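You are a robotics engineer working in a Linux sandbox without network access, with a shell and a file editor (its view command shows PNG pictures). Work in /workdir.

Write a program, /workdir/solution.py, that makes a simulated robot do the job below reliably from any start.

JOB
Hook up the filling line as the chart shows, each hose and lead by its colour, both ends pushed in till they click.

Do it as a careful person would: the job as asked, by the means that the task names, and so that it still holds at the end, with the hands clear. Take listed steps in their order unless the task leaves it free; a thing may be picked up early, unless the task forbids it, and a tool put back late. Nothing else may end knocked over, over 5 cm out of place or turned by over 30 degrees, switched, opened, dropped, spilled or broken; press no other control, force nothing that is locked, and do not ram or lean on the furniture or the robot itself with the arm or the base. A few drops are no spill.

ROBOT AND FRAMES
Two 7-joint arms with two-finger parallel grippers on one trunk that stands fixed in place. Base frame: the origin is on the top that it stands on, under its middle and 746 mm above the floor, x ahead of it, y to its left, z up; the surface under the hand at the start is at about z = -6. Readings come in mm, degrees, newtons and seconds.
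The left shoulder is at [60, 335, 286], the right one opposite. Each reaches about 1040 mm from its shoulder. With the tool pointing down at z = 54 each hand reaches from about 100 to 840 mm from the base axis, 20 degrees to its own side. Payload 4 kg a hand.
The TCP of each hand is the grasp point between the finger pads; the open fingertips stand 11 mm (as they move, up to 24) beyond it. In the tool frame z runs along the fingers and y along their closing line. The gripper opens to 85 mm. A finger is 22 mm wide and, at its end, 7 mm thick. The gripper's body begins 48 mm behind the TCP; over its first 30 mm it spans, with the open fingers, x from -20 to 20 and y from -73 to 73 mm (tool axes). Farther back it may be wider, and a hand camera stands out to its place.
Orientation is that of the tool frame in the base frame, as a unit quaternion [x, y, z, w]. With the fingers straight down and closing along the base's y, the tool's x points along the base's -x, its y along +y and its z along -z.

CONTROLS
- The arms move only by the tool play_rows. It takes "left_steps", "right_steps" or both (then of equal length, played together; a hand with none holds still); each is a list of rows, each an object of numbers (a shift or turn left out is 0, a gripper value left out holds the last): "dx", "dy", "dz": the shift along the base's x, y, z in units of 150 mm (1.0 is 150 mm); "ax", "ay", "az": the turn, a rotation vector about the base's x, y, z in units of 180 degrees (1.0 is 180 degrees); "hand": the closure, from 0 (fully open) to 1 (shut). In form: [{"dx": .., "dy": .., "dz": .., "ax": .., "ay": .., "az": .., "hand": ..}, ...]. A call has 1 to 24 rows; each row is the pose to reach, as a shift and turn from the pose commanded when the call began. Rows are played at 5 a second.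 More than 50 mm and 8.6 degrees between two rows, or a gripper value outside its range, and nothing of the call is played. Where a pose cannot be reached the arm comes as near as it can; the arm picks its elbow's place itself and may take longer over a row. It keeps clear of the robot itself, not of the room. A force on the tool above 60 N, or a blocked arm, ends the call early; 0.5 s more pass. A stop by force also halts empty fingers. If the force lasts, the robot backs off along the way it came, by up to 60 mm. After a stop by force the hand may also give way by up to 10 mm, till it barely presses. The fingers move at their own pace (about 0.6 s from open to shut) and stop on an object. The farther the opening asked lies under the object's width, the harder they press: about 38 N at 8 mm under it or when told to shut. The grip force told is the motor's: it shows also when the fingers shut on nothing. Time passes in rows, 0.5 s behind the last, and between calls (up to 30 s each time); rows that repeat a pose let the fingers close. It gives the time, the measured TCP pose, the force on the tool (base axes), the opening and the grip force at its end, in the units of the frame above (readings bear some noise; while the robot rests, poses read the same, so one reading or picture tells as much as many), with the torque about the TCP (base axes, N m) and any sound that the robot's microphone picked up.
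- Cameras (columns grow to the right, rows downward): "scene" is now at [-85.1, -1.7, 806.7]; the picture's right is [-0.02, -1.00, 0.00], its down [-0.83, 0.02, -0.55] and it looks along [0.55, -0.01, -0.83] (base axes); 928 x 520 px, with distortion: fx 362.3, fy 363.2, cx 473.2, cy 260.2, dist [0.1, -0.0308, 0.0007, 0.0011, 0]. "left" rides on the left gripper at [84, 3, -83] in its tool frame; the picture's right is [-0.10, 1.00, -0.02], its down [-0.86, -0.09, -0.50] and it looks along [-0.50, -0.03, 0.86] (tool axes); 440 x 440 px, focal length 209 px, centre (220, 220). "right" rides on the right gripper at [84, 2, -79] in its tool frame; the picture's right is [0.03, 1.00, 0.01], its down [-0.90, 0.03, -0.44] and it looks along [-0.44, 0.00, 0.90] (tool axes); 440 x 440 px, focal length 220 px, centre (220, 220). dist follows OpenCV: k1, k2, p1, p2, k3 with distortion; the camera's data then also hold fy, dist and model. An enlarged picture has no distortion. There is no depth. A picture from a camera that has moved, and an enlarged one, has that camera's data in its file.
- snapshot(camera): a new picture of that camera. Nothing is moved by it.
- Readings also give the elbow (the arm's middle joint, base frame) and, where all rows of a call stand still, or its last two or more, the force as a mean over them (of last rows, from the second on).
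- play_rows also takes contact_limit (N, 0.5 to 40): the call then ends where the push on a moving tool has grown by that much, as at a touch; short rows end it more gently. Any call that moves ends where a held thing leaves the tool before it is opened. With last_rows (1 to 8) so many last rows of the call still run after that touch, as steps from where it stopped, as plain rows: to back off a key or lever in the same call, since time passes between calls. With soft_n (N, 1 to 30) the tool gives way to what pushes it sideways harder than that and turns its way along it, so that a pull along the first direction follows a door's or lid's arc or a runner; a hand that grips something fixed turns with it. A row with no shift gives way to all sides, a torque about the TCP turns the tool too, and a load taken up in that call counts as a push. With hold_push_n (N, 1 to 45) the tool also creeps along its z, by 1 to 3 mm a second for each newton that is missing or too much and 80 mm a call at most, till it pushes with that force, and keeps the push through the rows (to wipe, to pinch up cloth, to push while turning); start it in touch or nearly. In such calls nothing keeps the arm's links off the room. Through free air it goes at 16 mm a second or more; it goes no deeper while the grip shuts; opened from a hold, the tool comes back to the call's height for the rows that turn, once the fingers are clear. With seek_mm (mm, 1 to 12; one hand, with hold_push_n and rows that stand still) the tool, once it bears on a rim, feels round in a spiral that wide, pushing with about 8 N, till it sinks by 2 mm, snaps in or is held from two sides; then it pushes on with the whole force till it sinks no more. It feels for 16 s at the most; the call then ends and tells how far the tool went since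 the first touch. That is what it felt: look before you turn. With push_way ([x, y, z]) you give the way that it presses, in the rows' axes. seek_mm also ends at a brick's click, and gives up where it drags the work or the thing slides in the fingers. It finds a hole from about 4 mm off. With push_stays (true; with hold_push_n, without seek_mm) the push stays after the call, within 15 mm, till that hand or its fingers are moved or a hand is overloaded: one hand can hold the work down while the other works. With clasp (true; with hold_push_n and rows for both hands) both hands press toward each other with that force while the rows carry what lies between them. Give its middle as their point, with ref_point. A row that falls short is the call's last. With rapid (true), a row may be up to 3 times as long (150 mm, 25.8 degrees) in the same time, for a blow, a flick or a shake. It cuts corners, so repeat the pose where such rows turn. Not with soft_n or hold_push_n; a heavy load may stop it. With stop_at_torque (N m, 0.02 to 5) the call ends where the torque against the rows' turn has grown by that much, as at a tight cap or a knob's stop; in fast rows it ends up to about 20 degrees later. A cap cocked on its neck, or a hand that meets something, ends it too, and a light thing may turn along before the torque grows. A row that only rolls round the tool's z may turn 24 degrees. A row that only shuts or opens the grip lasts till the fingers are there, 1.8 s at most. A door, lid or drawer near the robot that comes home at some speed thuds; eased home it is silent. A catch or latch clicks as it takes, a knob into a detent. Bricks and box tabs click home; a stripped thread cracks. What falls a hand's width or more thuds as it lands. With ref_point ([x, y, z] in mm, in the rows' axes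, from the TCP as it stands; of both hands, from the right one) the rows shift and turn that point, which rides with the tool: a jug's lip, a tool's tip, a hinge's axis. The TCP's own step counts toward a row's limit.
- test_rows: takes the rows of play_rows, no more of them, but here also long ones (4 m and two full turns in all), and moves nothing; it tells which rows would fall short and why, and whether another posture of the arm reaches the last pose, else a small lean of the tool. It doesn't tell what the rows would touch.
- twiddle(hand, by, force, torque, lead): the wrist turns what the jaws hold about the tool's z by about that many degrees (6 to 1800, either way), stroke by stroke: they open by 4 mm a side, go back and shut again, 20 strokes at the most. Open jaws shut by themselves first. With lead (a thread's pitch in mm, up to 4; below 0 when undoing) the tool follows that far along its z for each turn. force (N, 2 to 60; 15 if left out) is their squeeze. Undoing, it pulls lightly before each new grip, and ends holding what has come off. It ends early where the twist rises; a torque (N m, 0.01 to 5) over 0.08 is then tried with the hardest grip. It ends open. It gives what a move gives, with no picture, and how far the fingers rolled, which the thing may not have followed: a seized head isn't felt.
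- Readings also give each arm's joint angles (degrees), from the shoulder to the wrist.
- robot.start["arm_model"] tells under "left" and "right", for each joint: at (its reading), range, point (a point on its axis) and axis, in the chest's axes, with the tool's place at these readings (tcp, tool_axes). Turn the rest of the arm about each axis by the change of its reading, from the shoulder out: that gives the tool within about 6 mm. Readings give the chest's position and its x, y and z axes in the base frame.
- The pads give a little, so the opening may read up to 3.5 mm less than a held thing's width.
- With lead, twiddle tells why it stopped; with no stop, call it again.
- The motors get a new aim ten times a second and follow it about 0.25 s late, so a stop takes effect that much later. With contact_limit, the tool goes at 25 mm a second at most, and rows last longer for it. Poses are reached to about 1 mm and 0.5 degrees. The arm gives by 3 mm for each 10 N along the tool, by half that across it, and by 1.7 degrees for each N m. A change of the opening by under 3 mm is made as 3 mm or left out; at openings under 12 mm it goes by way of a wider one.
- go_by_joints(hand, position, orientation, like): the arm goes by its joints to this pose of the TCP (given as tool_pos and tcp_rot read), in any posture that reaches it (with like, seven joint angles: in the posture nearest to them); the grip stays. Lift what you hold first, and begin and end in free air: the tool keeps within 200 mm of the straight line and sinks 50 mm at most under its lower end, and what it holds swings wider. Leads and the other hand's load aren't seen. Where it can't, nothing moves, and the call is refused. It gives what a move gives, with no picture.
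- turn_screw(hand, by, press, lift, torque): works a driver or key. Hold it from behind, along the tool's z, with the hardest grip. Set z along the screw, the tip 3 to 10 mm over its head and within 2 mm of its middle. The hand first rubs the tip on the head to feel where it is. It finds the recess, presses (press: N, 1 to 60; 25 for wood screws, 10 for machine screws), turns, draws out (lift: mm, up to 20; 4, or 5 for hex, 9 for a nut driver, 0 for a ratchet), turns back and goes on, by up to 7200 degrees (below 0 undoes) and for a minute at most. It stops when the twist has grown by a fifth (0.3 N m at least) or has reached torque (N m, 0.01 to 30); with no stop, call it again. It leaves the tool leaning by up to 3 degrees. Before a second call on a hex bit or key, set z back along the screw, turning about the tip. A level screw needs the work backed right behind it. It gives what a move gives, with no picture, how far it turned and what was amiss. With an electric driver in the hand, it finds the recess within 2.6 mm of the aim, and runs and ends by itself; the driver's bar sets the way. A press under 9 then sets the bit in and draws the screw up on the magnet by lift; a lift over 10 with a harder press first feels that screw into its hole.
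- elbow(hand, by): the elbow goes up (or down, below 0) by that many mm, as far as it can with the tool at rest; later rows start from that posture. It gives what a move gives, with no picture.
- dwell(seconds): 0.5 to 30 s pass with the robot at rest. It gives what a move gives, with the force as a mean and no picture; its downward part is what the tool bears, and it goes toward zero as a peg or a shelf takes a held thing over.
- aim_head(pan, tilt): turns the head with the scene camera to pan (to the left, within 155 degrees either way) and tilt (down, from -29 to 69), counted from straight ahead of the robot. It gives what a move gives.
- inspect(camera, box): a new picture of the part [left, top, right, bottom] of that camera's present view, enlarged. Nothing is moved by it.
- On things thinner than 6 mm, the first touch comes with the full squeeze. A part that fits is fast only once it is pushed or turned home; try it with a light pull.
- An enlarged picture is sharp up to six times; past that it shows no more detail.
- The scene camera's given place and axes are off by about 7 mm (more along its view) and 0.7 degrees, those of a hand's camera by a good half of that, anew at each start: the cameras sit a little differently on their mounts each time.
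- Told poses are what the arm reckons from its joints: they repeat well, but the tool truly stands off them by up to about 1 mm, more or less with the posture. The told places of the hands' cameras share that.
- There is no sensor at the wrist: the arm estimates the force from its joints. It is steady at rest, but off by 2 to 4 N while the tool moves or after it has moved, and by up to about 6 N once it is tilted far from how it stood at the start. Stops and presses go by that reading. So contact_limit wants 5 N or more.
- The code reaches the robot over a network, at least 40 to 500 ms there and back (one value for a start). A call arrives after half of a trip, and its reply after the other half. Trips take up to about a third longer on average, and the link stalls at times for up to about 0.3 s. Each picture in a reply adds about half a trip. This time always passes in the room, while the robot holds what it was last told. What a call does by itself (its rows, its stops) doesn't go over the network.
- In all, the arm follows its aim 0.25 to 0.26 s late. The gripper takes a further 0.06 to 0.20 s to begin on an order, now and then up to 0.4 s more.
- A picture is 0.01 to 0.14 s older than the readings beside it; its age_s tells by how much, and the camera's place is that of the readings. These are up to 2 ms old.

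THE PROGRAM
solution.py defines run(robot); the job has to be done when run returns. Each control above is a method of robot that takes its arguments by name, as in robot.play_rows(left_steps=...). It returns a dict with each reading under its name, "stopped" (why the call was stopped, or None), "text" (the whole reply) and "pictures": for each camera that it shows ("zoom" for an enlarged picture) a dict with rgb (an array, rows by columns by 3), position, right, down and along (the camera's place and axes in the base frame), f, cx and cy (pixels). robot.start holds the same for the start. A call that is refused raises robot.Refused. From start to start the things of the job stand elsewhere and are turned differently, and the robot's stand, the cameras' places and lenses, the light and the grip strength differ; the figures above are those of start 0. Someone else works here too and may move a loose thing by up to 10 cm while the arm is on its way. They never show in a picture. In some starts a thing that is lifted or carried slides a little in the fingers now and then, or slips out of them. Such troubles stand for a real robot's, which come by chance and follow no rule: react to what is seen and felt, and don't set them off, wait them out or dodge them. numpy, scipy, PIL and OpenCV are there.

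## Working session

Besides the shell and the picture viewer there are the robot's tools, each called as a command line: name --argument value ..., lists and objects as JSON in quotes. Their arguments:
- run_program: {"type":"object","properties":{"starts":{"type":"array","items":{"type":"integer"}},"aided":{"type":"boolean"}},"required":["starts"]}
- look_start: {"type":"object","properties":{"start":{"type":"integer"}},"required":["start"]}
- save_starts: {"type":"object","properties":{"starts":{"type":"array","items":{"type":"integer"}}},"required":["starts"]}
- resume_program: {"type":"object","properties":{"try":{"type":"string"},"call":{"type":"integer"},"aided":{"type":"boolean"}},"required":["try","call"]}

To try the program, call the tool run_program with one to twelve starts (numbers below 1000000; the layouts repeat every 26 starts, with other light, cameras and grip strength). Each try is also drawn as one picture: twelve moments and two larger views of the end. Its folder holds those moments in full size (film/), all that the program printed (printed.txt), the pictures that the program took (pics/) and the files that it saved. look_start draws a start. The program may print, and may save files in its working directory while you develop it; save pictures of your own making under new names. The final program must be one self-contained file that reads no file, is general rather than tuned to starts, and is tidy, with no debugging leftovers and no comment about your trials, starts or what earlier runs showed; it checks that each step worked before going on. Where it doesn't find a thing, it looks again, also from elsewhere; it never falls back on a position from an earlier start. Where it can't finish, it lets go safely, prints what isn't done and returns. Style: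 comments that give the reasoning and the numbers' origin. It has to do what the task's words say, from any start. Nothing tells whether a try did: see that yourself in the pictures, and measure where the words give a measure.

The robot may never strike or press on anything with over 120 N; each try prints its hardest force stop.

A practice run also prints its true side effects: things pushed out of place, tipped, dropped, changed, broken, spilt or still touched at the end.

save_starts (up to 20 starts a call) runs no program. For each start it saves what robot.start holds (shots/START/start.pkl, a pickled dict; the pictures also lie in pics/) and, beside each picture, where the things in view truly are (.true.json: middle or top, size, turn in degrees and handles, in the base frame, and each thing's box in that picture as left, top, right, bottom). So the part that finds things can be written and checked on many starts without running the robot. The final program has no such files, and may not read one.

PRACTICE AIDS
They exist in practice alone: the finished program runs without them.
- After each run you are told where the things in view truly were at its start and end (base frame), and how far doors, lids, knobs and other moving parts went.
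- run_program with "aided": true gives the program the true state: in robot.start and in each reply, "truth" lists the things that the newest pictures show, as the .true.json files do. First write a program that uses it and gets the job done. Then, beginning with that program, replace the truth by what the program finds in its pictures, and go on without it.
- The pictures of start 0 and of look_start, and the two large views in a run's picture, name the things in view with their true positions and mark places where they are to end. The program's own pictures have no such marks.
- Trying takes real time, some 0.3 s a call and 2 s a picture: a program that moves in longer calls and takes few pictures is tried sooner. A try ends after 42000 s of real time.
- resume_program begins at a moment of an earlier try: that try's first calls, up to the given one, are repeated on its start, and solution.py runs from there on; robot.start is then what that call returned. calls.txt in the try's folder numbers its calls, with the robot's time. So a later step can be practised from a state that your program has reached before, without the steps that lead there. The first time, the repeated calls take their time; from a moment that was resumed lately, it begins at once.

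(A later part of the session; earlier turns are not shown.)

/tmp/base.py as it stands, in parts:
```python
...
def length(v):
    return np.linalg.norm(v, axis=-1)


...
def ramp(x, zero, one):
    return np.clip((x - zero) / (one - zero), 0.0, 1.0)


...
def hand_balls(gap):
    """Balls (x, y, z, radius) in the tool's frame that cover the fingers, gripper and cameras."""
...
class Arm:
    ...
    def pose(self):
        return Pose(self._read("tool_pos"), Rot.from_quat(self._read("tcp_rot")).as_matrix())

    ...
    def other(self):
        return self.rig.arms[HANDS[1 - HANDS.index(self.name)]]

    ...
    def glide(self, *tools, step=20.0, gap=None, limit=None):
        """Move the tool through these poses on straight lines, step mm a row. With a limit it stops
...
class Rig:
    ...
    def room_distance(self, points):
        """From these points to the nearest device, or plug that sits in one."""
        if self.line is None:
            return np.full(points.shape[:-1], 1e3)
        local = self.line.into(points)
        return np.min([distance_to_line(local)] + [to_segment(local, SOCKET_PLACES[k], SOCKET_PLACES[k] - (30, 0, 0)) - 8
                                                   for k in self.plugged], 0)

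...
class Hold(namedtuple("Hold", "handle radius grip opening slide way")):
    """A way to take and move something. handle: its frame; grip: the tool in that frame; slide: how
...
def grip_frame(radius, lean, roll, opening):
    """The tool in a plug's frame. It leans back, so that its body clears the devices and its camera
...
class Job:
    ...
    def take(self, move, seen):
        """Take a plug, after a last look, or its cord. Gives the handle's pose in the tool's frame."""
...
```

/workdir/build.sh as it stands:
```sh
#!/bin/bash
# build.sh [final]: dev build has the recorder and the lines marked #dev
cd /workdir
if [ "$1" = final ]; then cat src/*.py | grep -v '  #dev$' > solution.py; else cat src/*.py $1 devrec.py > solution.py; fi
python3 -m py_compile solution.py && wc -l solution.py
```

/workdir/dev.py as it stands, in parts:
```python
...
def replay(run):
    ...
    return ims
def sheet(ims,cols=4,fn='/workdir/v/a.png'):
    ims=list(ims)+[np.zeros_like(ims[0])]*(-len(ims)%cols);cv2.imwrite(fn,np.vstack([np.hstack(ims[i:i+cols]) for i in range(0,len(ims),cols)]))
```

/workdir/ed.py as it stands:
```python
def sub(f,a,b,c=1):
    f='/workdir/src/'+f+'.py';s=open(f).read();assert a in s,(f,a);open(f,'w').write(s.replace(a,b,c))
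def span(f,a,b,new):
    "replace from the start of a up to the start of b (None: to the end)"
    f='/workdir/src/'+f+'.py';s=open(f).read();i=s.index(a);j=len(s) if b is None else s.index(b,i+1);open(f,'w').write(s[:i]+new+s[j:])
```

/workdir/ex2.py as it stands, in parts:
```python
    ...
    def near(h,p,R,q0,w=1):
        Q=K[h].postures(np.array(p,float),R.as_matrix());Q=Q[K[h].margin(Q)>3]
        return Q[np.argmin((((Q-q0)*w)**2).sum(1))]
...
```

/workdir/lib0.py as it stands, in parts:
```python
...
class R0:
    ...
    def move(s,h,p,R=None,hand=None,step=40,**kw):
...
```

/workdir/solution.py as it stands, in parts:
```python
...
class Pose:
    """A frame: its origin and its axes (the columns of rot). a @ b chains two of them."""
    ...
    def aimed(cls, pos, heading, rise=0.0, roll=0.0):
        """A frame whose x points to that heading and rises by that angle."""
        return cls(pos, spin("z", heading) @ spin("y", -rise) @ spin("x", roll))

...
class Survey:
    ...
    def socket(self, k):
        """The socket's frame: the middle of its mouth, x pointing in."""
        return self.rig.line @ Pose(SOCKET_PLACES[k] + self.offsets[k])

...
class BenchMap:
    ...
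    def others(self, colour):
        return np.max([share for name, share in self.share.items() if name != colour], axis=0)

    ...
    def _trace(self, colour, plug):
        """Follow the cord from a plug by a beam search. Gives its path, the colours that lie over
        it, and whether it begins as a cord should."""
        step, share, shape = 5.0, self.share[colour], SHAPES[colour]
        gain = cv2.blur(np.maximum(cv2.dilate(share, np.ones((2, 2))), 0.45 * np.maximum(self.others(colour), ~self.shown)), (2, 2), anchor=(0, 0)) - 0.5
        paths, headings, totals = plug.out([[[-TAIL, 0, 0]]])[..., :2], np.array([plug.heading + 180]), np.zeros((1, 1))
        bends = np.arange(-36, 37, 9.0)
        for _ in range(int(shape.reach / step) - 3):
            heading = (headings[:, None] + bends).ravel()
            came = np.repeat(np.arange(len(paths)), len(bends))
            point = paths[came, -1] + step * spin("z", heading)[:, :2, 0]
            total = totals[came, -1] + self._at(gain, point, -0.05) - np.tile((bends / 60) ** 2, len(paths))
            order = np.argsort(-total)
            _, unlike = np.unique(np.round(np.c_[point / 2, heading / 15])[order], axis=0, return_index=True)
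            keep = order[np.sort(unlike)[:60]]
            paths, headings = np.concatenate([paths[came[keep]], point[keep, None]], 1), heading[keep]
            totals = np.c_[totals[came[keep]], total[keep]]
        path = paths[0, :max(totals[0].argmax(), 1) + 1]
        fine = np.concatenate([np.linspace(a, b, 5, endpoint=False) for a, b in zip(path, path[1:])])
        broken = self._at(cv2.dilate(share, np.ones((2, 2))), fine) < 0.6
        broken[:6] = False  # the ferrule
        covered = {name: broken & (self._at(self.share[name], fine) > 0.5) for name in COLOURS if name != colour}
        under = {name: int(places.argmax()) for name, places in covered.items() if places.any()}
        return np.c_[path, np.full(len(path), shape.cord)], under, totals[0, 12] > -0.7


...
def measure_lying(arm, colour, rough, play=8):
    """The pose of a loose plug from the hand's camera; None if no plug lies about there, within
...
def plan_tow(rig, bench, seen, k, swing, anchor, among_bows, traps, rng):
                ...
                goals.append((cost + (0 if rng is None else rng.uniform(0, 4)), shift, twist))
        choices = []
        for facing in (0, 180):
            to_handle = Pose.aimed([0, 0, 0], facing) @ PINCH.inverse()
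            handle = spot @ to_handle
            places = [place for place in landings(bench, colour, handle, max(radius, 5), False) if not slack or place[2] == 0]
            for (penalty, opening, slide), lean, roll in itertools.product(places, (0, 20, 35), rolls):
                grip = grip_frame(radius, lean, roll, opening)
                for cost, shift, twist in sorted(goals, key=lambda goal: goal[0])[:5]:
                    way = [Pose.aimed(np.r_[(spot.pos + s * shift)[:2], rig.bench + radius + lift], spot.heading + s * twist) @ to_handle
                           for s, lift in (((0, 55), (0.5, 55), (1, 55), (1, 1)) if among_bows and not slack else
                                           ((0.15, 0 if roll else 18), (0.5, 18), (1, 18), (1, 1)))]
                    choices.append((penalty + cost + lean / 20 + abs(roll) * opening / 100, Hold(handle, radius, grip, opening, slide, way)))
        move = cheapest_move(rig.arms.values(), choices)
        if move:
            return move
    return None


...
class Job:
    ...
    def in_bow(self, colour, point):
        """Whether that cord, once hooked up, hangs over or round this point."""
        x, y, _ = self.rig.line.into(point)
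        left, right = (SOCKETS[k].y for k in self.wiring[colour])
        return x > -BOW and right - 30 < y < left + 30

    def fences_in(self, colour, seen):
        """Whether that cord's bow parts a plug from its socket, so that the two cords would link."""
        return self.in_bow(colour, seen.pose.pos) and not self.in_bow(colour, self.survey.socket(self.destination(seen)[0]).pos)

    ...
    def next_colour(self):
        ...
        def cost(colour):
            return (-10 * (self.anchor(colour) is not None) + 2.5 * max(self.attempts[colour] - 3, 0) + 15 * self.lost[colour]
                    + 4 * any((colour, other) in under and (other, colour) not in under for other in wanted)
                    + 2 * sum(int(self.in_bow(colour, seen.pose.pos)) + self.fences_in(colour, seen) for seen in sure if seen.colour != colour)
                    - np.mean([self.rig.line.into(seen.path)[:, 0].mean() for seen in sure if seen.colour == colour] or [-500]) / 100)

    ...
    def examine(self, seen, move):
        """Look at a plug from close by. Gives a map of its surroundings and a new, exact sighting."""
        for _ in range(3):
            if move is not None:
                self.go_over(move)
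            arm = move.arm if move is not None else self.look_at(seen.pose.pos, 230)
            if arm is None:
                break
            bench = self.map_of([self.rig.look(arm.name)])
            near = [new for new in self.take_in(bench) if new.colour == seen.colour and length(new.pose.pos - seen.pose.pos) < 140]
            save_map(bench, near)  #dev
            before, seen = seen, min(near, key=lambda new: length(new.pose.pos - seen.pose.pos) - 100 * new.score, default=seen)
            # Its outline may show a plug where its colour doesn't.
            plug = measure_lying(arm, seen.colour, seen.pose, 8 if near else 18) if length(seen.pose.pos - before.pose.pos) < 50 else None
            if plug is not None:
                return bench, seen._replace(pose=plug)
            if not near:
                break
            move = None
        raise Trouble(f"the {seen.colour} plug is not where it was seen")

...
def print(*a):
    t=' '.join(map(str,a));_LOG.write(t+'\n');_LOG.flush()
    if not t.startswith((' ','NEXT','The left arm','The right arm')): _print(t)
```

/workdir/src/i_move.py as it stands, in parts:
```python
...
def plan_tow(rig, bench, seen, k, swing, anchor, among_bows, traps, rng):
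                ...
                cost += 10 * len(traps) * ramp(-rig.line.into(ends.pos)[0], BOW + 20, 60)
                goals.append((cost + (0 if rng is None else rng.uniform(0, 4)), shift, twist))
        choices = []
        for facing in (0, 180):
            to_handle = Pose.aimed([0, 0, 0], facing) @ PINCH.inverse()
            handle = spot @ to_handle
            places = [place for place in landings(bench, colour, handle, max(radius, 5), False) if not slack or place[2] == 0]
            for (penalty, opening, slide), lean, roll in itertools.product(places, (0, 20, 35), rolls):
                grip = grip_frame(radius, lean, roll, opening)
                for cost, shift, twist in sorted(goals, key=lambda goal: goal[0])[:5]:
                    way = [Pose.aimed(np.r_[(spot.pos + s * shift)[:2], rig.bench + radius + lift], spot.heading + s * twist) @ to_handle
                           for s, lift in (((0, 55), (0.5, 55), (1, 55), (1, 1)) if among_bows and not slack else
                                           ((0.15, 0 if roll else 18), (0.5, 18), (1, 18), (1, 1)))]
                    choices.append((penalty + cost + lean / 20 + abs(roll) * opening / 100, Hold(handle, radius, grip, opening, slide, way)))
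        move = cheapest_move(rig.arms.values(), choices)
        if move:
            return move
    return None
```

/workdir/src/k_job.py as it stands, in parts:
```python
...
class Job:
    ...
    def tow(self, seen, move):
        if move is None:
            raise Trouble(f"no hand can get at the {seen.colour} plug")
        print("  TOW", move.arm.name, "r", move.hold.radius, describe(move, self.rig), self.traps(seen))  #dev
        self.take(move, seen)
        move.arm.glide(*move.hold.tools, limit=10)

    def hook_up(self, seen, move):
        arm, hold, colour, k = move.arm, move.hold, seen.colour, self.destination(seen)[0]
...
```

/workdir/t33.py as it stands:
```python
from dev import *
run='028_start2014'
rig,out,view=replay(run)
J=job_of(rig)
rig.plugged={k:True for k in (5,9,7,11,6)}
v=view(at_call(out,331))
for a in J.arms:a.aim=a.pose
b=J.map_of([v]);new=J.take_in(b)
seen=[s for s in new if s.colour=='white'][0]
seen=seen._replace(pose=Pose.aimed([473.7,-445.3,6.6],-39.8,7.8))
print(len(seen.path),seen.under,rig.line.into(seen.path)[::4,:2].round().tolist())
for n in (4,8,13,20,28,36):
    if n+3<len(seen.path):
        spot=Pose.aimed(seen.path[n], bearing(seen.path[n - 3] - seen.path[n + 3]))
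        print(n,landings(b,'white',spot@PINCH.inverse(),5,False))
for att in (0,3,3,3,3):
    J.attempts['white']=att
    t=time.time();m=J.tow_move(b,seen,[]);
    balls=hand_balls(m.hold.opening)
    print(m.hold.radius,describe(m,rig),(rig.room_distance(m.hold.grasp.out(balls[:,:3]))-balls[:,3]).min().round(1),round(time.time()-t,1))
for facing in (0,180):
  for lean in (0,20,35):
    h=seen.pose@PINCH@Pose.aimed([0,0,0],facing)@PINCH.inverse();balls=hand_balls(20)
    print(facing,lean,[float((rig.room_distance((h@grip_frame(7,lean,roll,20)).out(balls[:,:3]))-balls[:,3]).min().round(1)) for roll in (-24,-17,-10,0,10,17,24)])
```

```bash
cd /workdir && python3 - <<'E'
from ed import *
sub('i_move','''                grip = grip_frame(radius, lean, roll, opening)
                for cost, shift, twist in''','''                grip, balls = grip_frame(radius, lean, roll, opening), hand_balls(opening)
                # The last look may move the grasp by some mm, so the hand wants room to spare.
                room = (rig.room_distance((handle @ grip).out(balls[:, :3])) - balls[:, 3]).min()
                penalty += lean / 20 + abs(roll) * opening / 100 + 8 * ramp(room, 10, 0)
                for cost, shift, twist in''')
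sub('i_move','choices.append((penalty + cost + lean / 20 + abs(roll) * opening / 100, Hold(','choices.append((penalty + cost, Hold(')
sub('k_job','''        self.take(move, seen)
        move.arm.glide(*move.hold.tools, limit=10)''','''        self.take(move, seen)
        self.loose = [other for other in self.loose if other.colour != seen.colour or length(other.pose.pos - seen.pose.pos) > 40]
        self.last_seen[seen.colour] = move.hold.way[-1].pos
        move.arm.glide(*move.hold.tools, limit=10)''')
E
python3 t33.py | head -7; grep -B7 "turned too far" runs/02[3-8]*/log.txt | cut -c1-200
```

```text
10 {} [[-40.0, -544.0], [-56.0, -532.0], [-72.0, -521.0]]
4 [(1, 16, 0)]
7 at [ -34. -549.   10.] h141 lean 0 roll -24 endroll -24 open 20 slide 0 cost 11.4 to [-187. -559.] 7.8 0.3
7 at [ -34. -549.   10.] h141 lean 0 roll -24 endroll -24 open 20 slide 0 cost 12.8 to [-187. -559.] 7.8 0.5
7 at [ -34. -549.   10.] h141 lean 0 roll -24 endroll -24 open 20 slide 0 cost 12.2 to [-168. -483.] 7.8 0.5
7 at [ -34. -549.   10.] h141 lean 0 roll -24 endroll -24 open 20 slide 0 cost 12.3 to [-166. -633.] 7.8 0.2
7 at [ -34. -549.   10.] h141 lean 0 roll -24 endroll -24 open 20 slide 0 cost 12.1 to [-166. -633.] 7.8 0.4
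runs/024_start19/log.txt-NEXT green [(22, [-270.0, -558.0], 'left')] call 303
runs/024_start19/log.txt-  lying green [ 250.8 -387.6   10.1] h-108.1 r-0.6 2.8 1.0
runs/024_start19/log.txt-  HOOK left NOZZLES B swing 114 at [-265. -552.    8.] h-114 lean 20 roll 0 endroll -15 open 28 slide 0 cost 7.4 to [-120. -520.]
runs/024_start19/log.txt-  lying green [ 251.1 -387.     9.1] h-108.0 r-0.1 1.8 0.96
runs/024_start19/log.txt-  took left gap 16.1 grip 37.7 off [ 0.36 -0.23 -0.33]
runs/024_start19/log.txt-  held [-10.7   0.3   0.5] h-0.3 r0.7 0.95
runs/024_start19/log.txt-  hole [-0.   -0.    0.66]
runs/024_start19/log.txt:Trying again, since the green plug has turned too far in the fingers.
--
runs/028_start2021/log.txt-NEXT green [(22, [-270.0, -552.0], 'left')] call 288
runs/028_start2021/log.txt-  lying green [ 250.2 -388.7    9.7] h-107.8 r-0.5 2.2 1.0
runs/028_start2021/log.txt-  HOOK left NOZZLES B swing 114 at [-268. -551.    8.] h-114 lean 20 roll 0 endroll -15 open 28 slide 0 cost 7.4 to [-120. -520.]
runs/028_start2021/log.txt-  lying green [ 250.5 -387.8    8.7] h-107.9 r-0.3 1.2 1.0
runs/028_start2021/log.txt-  took left gap 16.1 grip 40.8 off [0.09 0.23 1.03]
runs/028_start2021/log.txt-  held [-10.4   0.2  -0.3] h-0.2 r0.6 0.99
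runs/028_start2021/log.txt-  hole [ 0.   -0.83 -0.35]
runs/028_start2021/log.txt:Trying again, since the green plug has turned too far in the fingers.
--
runs/028_start39/log.txt-NEXT blue [(15, [-301.0, 103.0], 'right'), (12, [-200.0, -217.0], 'left')] call 316
runs/028_start39/log.txt-  lying blue [297.4 -29.4   1.7] h-34.9 r-0.3 2.0 0.98
runs/028_start39/log.txt-  HOOK left NOZZLES A swing 33 at [-199. -209.    8.] h-33 lean 10 roll 0 endroll 0 open 28 slide 0 cost 3.7 to [-120. -475.]
runs/028_start39/log.txt-  lying blue [297.  -29.1   1.2] h-34.9 r-0.1 1.5 0.99
runs/028_start39/log.txt-  took left gap 15.8 grip 40.6 off [0.25 0.26 0.4 ]
runs/028_start39/log.txt-  held [-1.1  0.5  0.6] h-0.3 r1.6 0.71
runs/028_start39/log.txt-  hole [ 0.   -0.06 -0.37]
runs/028_start39/log.txt:Trying again, since the blue plug has turned too far in the fingers.
```

```bash
cd /workdir && python3 - <<'E'
from ed import *
sub('j_plug','has turned too far in the fingers','has shifted too far in the fingers')
E
./build.sh final && python3 - <<'E'
import ast,re,collections
s=open('/workdir/solution.py').read()
t=ast.parse(s)
words=collections.Counter(re.findall(r'[A-Za-z_][A-Za-z_0-9]*',re.sub(r'#.*','',s)))
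for n in ast.walk(t):
    if isinstance(n,(ast.FunctionDef,ast.ClassDef)) and words[n.name]<2: print('unused def',n.name)
    if isinstance(n,ast.FunctionDef):
        st={x.id for x in ast.walk(n) if isinstance(x,ast.Name) and isinstance(x.ctx,ast.Store)}|{a.arg for a in n.args.args}
        ld={x.id for x in ast.walk(n) if isinstance(x,ast.Name) and isinstance(x.ctx,ast.Load)}
        if st-ld-{'_','self'}: print('unused local',n.name,st-ld-{'_','self'})
for n in t.body:
    if isinstance(n,ast.Assign):
        for x in ast.walk(n):
            if isinstance(x,ast.Name) and isinstance(x.ctx,ast.Store) and words[x.id]<2: print('unused const',x.id)
import builtins
defined={x.id for x in ast.walk(t) if isinstance(x,ast.Name) and isinstance(x.ctx,ast.Store)}|{x.name for x in ast.walk(t) if isinstance(x,(ast.FunctionDef,ast.ClassDef))}|{x.arg for x in ast.walk(t) if isinstance(x,ast.arg)}|{(x.asname or x.name) for x in ast.walk(t) if isinstance(x,ast.alias)}|{x.name for x in ast.walk(t) if isinstance(x,ast.ExceptHandler)}|set(dir(builtins))
print('undefined',{x.id for x in ast.walk(t) if isinstance(x,ast.Name)}-defined)
print('long lines',[(i+1,len(l)) for i,l in enumerate(s.splitlines()) if len(l)>135])
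E
grep -n "print(\|open(\|imwrite\|pickle\|trial\|dev\b" solution.py; cat src/e_survey.py; cat t14.py | head -30
```

```text
1892 solution.py
unused def __matmul__
undefined set()
long lines [(723, 136), (989, 153), (1361, 137), (1659, 143), (1716, 138)]
522:                print(f"The {self.name} arm tries another way: {refusal}")
1880:                print(f"Trying again, since {trouble}.")
1890:            print(f"Stopped, since {trouble}.")
1892:    print(f"Not done: {', '.join(missing)}." if missing else "All twelve ends are home as the chart shows.")
# --------------------------------------------------------------------- measuring the sockets

DISC, RING = 10.5, 8.5  # each socket is a dark hole in a grey disc: its radius, and that of its plain part
FINGERS_DOWN = np.diag([-1.0, 1.0, -1.0])
TRAVEL_GAP = 34.0


def face_grid(line, left, right, top, bottom, cell, depth=0.0):
    y, z = np.meshgrid(np.arange(left, right, -cell), np.arange(top, bottom, -cell))
    return line.out(np.stack([np.full_like(y, depth), y, z], -1))


def socket_likeness(view, grid, cell, hole, ring=RING):
    """At each point of a grid on the devices' fronts, how well a socket fits there (up to 1)."""
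    rgb, shown = view.sample(grid)
    half = int(ring / cell)
    radius = np.hypot(*np.mgrid[-half:half + 1, -half:half + 1]) * cell
    inside = (radius < ring).astype(np.float32)
    inside /= inside.sum()
    pattern = ramp(radius, hole - 0.4, hole + 0.4)
    pattern -= (pattern * inside).sum()
    pattern /= np.sqrt((pattern ** 2 * inside).sum())
    grey = rgb.mean(-1)
    spread = cv2.filter2D(grey ** 2, -1, inside) - cv2.filter2D(grey, -1, inside) ** 2
    likeness = cv2.filter2D(grey, -1, (pattern * inside).astype(np.float32)) / np.sqrt(np.maximum(spread, 0) + 9)
    return likeness * shown


def find_socket(view, line, place, hole, reach, ring=RING):
    """Where the view shows the socket that is expected within reach of that place; None if it doesn't."""
    cell, span = 0.2, reach + ring + 1
    x, y, z = line.into(place)
    grid = face_grid(line, y + span, y - span, z + span, z - span, cell, x)
    likeness = socket_likeness(view, grid, cell, hole, ring) * (length(grid - place) < reach)
    if likeness.max() < 0.7:
        return None
    weight = np.maximum(likeness - (likeness.max() - 0.03), 0)
    found = (grid * weight[..., None]).sum((0, 1)) / weight.sum()
    return found if length(found - place) < reach - 0.5 else None


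def match_row(view, line):
    """The line's frame to about 2 mm from a view of many sockets. They look alike, so the whole
    uneven pattern is matched at once. None if fewer than five fit."""
    cell, left, top = 0.8, 90.0, 115.0
    grid = face_grid(line, left, -760, top, -25, cell)
    near = {hole: cv2.blur(cv2.dilate(ramp(socket_likeness(view, grid, cell, hole), 0.55, 0.75), np.ones((7, 7))), (5, 5))
            for hole in {s.hole for s in SOCKETS}}
    middle, eye = SOCKET_PLACES.mean(0), line.into(view.pose.pos)
    shifts = np.mgrid[-51:52:3, -44:45:2, -18:19:3].reshape(3, -1).T
    best = (0.0,)
    for heading in np.arange(-5, 5.1, 0.5):
        rot, score = spin("z", heading), 0.0
        for socket, place in zip(SOCKETS, SOCKET_PLACES):
            ray = rot @ (place - middle) + middle + shifts - eye
            seen = eye - ray * eye[0] / ray[:, :1]
            score = score + ndimage.map_coordinates(near[socket.hole], [(top - seen[:, 2]) / cell, (left - seen[:, 1]) / cell], order=1)
        if score.max() > best[0]:
            best = (score.max(), Pose(middle - rot @ middle + shifts[score.argmax()], rot))
    return line @ best[1] if best[0] > 4.5 else None


def viewing_pose(arm, target, heading, lean, distance):
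    """The tool's pose from which its camera sees the target, a little clear of the fingertips
    (they begin 34 degrees off the tool's z)."""
    rot = spin("z", heading) @ spin("y", -lean) @ FINGERS_DOWN
    return Pose(target - rot @ (arm.mount.pos + distance * spin("y", -22.0)[:, 2]), rot)


class Survey:
    """All sightings of sockets. One fit to them gives the line's frame, each socket's place and
    how each hand camera truly sits, which is told only to about 4 mm."""

    def __init__(self, rig):
        self.rig = rig
        self.views = []  # (hand's number, the camera's told pose)
        self.sightings = []  # (view's number, socket's number, x / z and y / z in the camera)
        self.offsets = np.zeros_like(SOCKET_PLACES)

    def socket(self, k):
        """The socket's frame: the middle of its mouth, x pointing in."""
        return self.rig.line @ Pose(SOCKET_PLACES[k] + self.offsets[k])

    def add(self, arm, view, reach):
        """Take in the sockets that a view shows and tell how many they are."""
        before = len(self.sightings)
        for k, socket in enumerate(SOCKETS):
            place = self.socket(k).pos
            slant = unit(place - view.pose.pos) @ self.rig.line.ahead
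            corners = place + self.rig.line.rot[:, 1] * np.array([[-11.0], [11.0]]) + UP * np.array([[[-11.0]], [[11.0]]])
            if slant > 0.35 and view.sample(corners)[1].all():
                found = find_socket(view, self.rig.line, place, socket.hole, reach)
                if found is not None:
                    ray = view.pose.into(found)
                    self.sightings.append((len(self.views), k, *(ray[:2] / ray[2])))
        if len(self.sightings) > before:
            self.views.append((HANDS.index(arm.name), view.told))
            self._fit()
        return len(self.sightings) - before

    def _fit(self):
        data = np.array(self.sightings)
        view, socket = data[:, :2].astype(int).T
        hand = np.array([self.views[v][0] for v in view])
        eyes, axes = (np.array([getattr(self.views[v][1], part) for v in view]) for part in ("pos", "rot"))

        def split(p):
            return Pose.aimed(p[:3], p[3]), p[4:16].reshape(2, 6), p[16:52].reshape(-1, 3), p[52:].reshape(-1, 3)

        def misfit(p):
            line, mounts, offsets, sags = split(p)
            c = np.einsum("ni,nij->nj", line.out(SOCKET_PLACES + offsets)[socket] - eyes - sags[view], axes)
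            c = np.einsum("ni,nij->nj", c - mounts[hand, :3], turn(mounts[:, 3:])[hand])
            miss = (c[:, :2] / c[:, 2:] - data[:, 2:]) / 0.001  # half a pixel of an enlarged picture
            miss /= (1 + (miss / 3) ** 2) ** 0.375  # a false sighting counts for little
            # The other terms say how far each is expected to be off: the mounts by 2.5 mm (5 along
            # the view) and 0.25 degrees an axis, the sockets by 0.6 mm and the arm's own reckoning by 0.4 mm.
            return np.r_[miss.ravel(), (mounts / (2.5, 2.5, 5, 0.25, 0.25, 0.25)).ravel(), offsets.ravel() / 0.6, sags.ravel() / 0.4]

        first = np.r_[self.rig.line.pos, self.rig.line.heading, np.zeros(48 + 3 * len(self.views))]
        self.rig.line, mounts, self.offsets, _ = split(least_squares(misfit, first).x)
        for name, mount in zip(HANDS, mounts):
            self.rig.arms[name].mount_error = Pose(mount[:3], turn(mount[3:]))

    def _look(self, arm, socket, heading, lean, distance, width=None):
        line = self.rig.line
        target = self.socket(socket).pos
        for less in (0, 10, 20):  # a steeper view where the arm can't reach the first
            if arm.go(viewing_pose(arm, target, line.heading + heading, lean - less, distance)):
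                points = None if width is None else target + np.outer([-width, width], line.rot[:, 1])
                return self.rig.look(arm.name, points, 14)
        return None

    def measure(self, arm):
        """Look at the sockets with one hand: first at the whole row, then at its middle from several sides."""
        nearer = min((4, 7), key=lambda k: abs(length(self.socket(k).pos - arm.kin.shoulder) - 520))
        for socket, lean, distance in ((nearer, 30, 290), (5, 35, 330), (6, 20, 260), (3, 30, 290)):
            view = self._look(arm, socket, 0, lean, distance)
            line = view and match_row(view, self.rig.line)
            if line is not None:
                self.rig.line = line
                if self.add(arm, view, 7) >= 4:
                    break
        else:
            raise Trouble(f"the {arm.name} hand does not find the sockets")
        side = 1 if arm.name == "left" else -1
        good = 0
        for heading, lean in ((0, 50), (-35 * side, 20), (0, 12), (45 * side, 25), (20 * side, 35), (-15 * side, 35)):
            view = self._look(arm, nearer, heading, lean, 200, 92)
            good += view is not None and self.add(arm, view, 9) >= 2
            if good == 4:
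                break
        if good < 2:
            raise Trouble(f"the {arm.name} hand sees the sockets from too few sides")


# smoke test of the planning branches
import dev
from dev import *
dev.print=lambda *a:print(*a);dev.save_map=lambda *a:0
class REC: log=[]
dev.REC=REC
rig,out,view=replay('027_start39');L=rig.line;J=job_of(rig)
for c,pl in ((37,()),(176,(0,1,2,3)),(246,(0,1,2,3,4,8)),(359,(0,1,2,3,4,8,5,9,11))):
    rig.plugged={k:True for k in pl};j=at_call(out,c);m=J.map_of([view(j-1),view(j)],4);J.take_in(m);J.overview=lambda:m;s,mv=J.next_plug()
m=J.map_of([view(at_call(out,363))]);s=m.plugs('black')[0]
for t in range(5):
    mv=J.hookup_move(m,s);print(t,mv and describe(mv,rig),J.is_real(s))
    if not mv: mv=J.tow_move(m,s,[]);print('  tow',mv and (mv.hold.radius,describe(mv,rig)))
    J.visited.append(('black',s.pose.pos,True));J.snags.append(((mv.hold.handle@PINCH).out([mv.hold.slide,0,0]),mv.hold.opening))
```

```bash
cd /workdir && for n in 723 989 1361 1659 1716; do sed -n ${n}p solution.py; done; python3 - <<'E'
from ed import *
sub('e_survey','''            score = score + ndimage.map_coordinates(near[socket.hole], [(top - seen[:, 2]) / cell, (left - seen[:, 1]) / cell], order=1)''',
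'''            cells = [(top - seen[:, 2]) / cell, (left - seen[:, 1]) / cell]
            score = score + ndimage.map_coordinates(near[socket.hole], cells, order=1)''')
sub('g_cords','''        gain = cv2.blur(np.maximum(cv2.dilate(share, np.ones((2, 2))), 0.45 * np.maximum(self.others(colour), ~self.shown)), (2, 2), anchor=(0, 0)) - 0.5''',
'''        unseen = np.maximum(self.others(colour), ~self.shown)  # there it may run on, at a small loss
        gain = cv2.blur(np.maximum(cv2.dilate(share, np.ones((2, 2))), 0.45 * unseen), (2, 2), anchor=(0, 0)) - 0.5''')
sub('k_job','''                    + 2 * sum(int(self.in_bow(colour, seen.pose.pos)) + self.fences_in(colour, seen) for seen in sure if seen.colour != colour)''',
'''                    + 2 * sum(int(self.in_bow(colour, seen.pose.pos)) + self.fences_in(colour, seen)
                              for seen in sure if seen.colour != colour)''')
sub('k_job','''            plug = measure_lying(arm, seen.colour, seen.pose, 8 if near else 18) if length(seen.pose.pos - before.pose.pos) < 50 else None''',
'''            in_view = length(seen.pose.pos - before.pose.pos) < 50
            plug = measure_lying(arm, seen.colour, seen.pose, 8 if near else 18) if in_view else None''')
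sub('i_move','''                    way = [Pose.aimed(np.r_[(spot.pos + s * shift)[:2], rig.bench + radius + lift], spot.heading + s * twist) @ to_handle
                           for s, lift in (((0, 55), (0.5, 55), (1, 55), (1, 1)) if among_bows and not slack else
                                           ((0.15, 0 if roll else 18), (0.5, 18), (1, 18), (1, 1)))]''',
'''                    way = [Pose.aimed([*(spot.pos + s * shift)[:2], rig.bench + radius + lift], spot.heading + s * twist)
                           @ to_handle for s, lift in stages]''')
sub('i_move','''                for cost, shift, twist in sorted(goals''','''                stages = (((0, 55), (0.5, 55), (1, 55), (1, 1)) if among_bows and not slack else  # (share of the way, lift)
                          ((0.15, 0 if roll else 18), (0.5, 18), (1, 18), (1, 1)))
                for cost, shift, twist in sorted(goals''')
sub('k_job','''            # Its outline may show a plug where its colour doesn't.
            in_view = length(seen.pose.pos - before.pose.pos) < 50
''','''            in_view = length(seen.pose.pos - before.pose.pos) < 50
            # Its outline may show a plug where its colour doesn't.
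''')
E
python3 t14.py 2>&1 | cut -c1-150 | tail -8; python3 t33.py | sed -n 3p; ./build.sh final; cp solution.py sol030.py; rm -rf src030; cp -r src src030
rm -f v/a.png; python3 - <<'E'
from dev import *
rig,out,view=replay('028_start2014')
z=[o for o in out if o[1]=='scene' and 'zoom' in o[2]][0];print(z[:3]);cv2.imwrite('/workdir/v/a.png',cv2.imread(z[2]))
E
```

```text
            score = score + ndimage.map_coordinates(near[socket.hole], [(top - seen[:, 2]) / cell, (left - seen[:, 1]) / cell], order=1)
        gain = cv2.blur(np.maximum(cv2.dilate(share, np.ones((2, 2))), 0.45 * np.maximum(self.others(colour), ~self.shown)), (2, 2), anchor=(0, 0)) - 0.5
                    way = [Pose.aimed(np.r_[(spot.pos + s * shift)[:2], rig.bench + radius + lift], spot.heading + s * twist) @ to_handle
                    + 2 * sum(int(self.in_bow(colour, seen.pose.pos)) + self.fences_in(colour, seen) for seen in sure if seen.colour != colour)
            plug = measure_lying(arm, seen.colour, seen.pose, 8 if near else 18) if length(seen.pose.pos - before.pose.pos) < 50 else None
NEXT black [(18, [-91.0, -370.0], 'left')] call -1
NEXT black [(9, [-97.0, -352.0], 'right')] call -1
0 at [ -99. -350.    7.] h90 lean 10 roll 0 endroll 0 open 26 slide 0 cost 4.7 to [ -70. -405.] True
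1 at [ -99. -350.    7.] h90 lean 10 roll 0 endroll 0 open 20 slide 0 cost 5.7 to [ -70. -405.] True
2 at [ -99. -350.    7.] h90 lean 10 roll 0 endroll 0 open 20 slide 14 cost 7.6 to [ -70. -405.] True
3 None True
  tow (7, 'at [ -99. -350.    7.] h90 lean 0 roll 0 endroll 0 open 20 slide -14 cost 7.2 to [-176. -405.]')
4 at [ -99. -350.    7.] h90 lean 10 roll 0 endroll 0 open 20 slide -26 cost 8.7 to [ -70. -405.] True
7 at [ -34. -549.   10.] h141 lean 0 roll -24 endroll -24 open 20 slide 0 cost 11.4 to [-187. -559.] 7.8 0.3
1897 solution.py
(40, 'scene', '/workdir/runs/028_start2014/pics/053_zoom.png')
```

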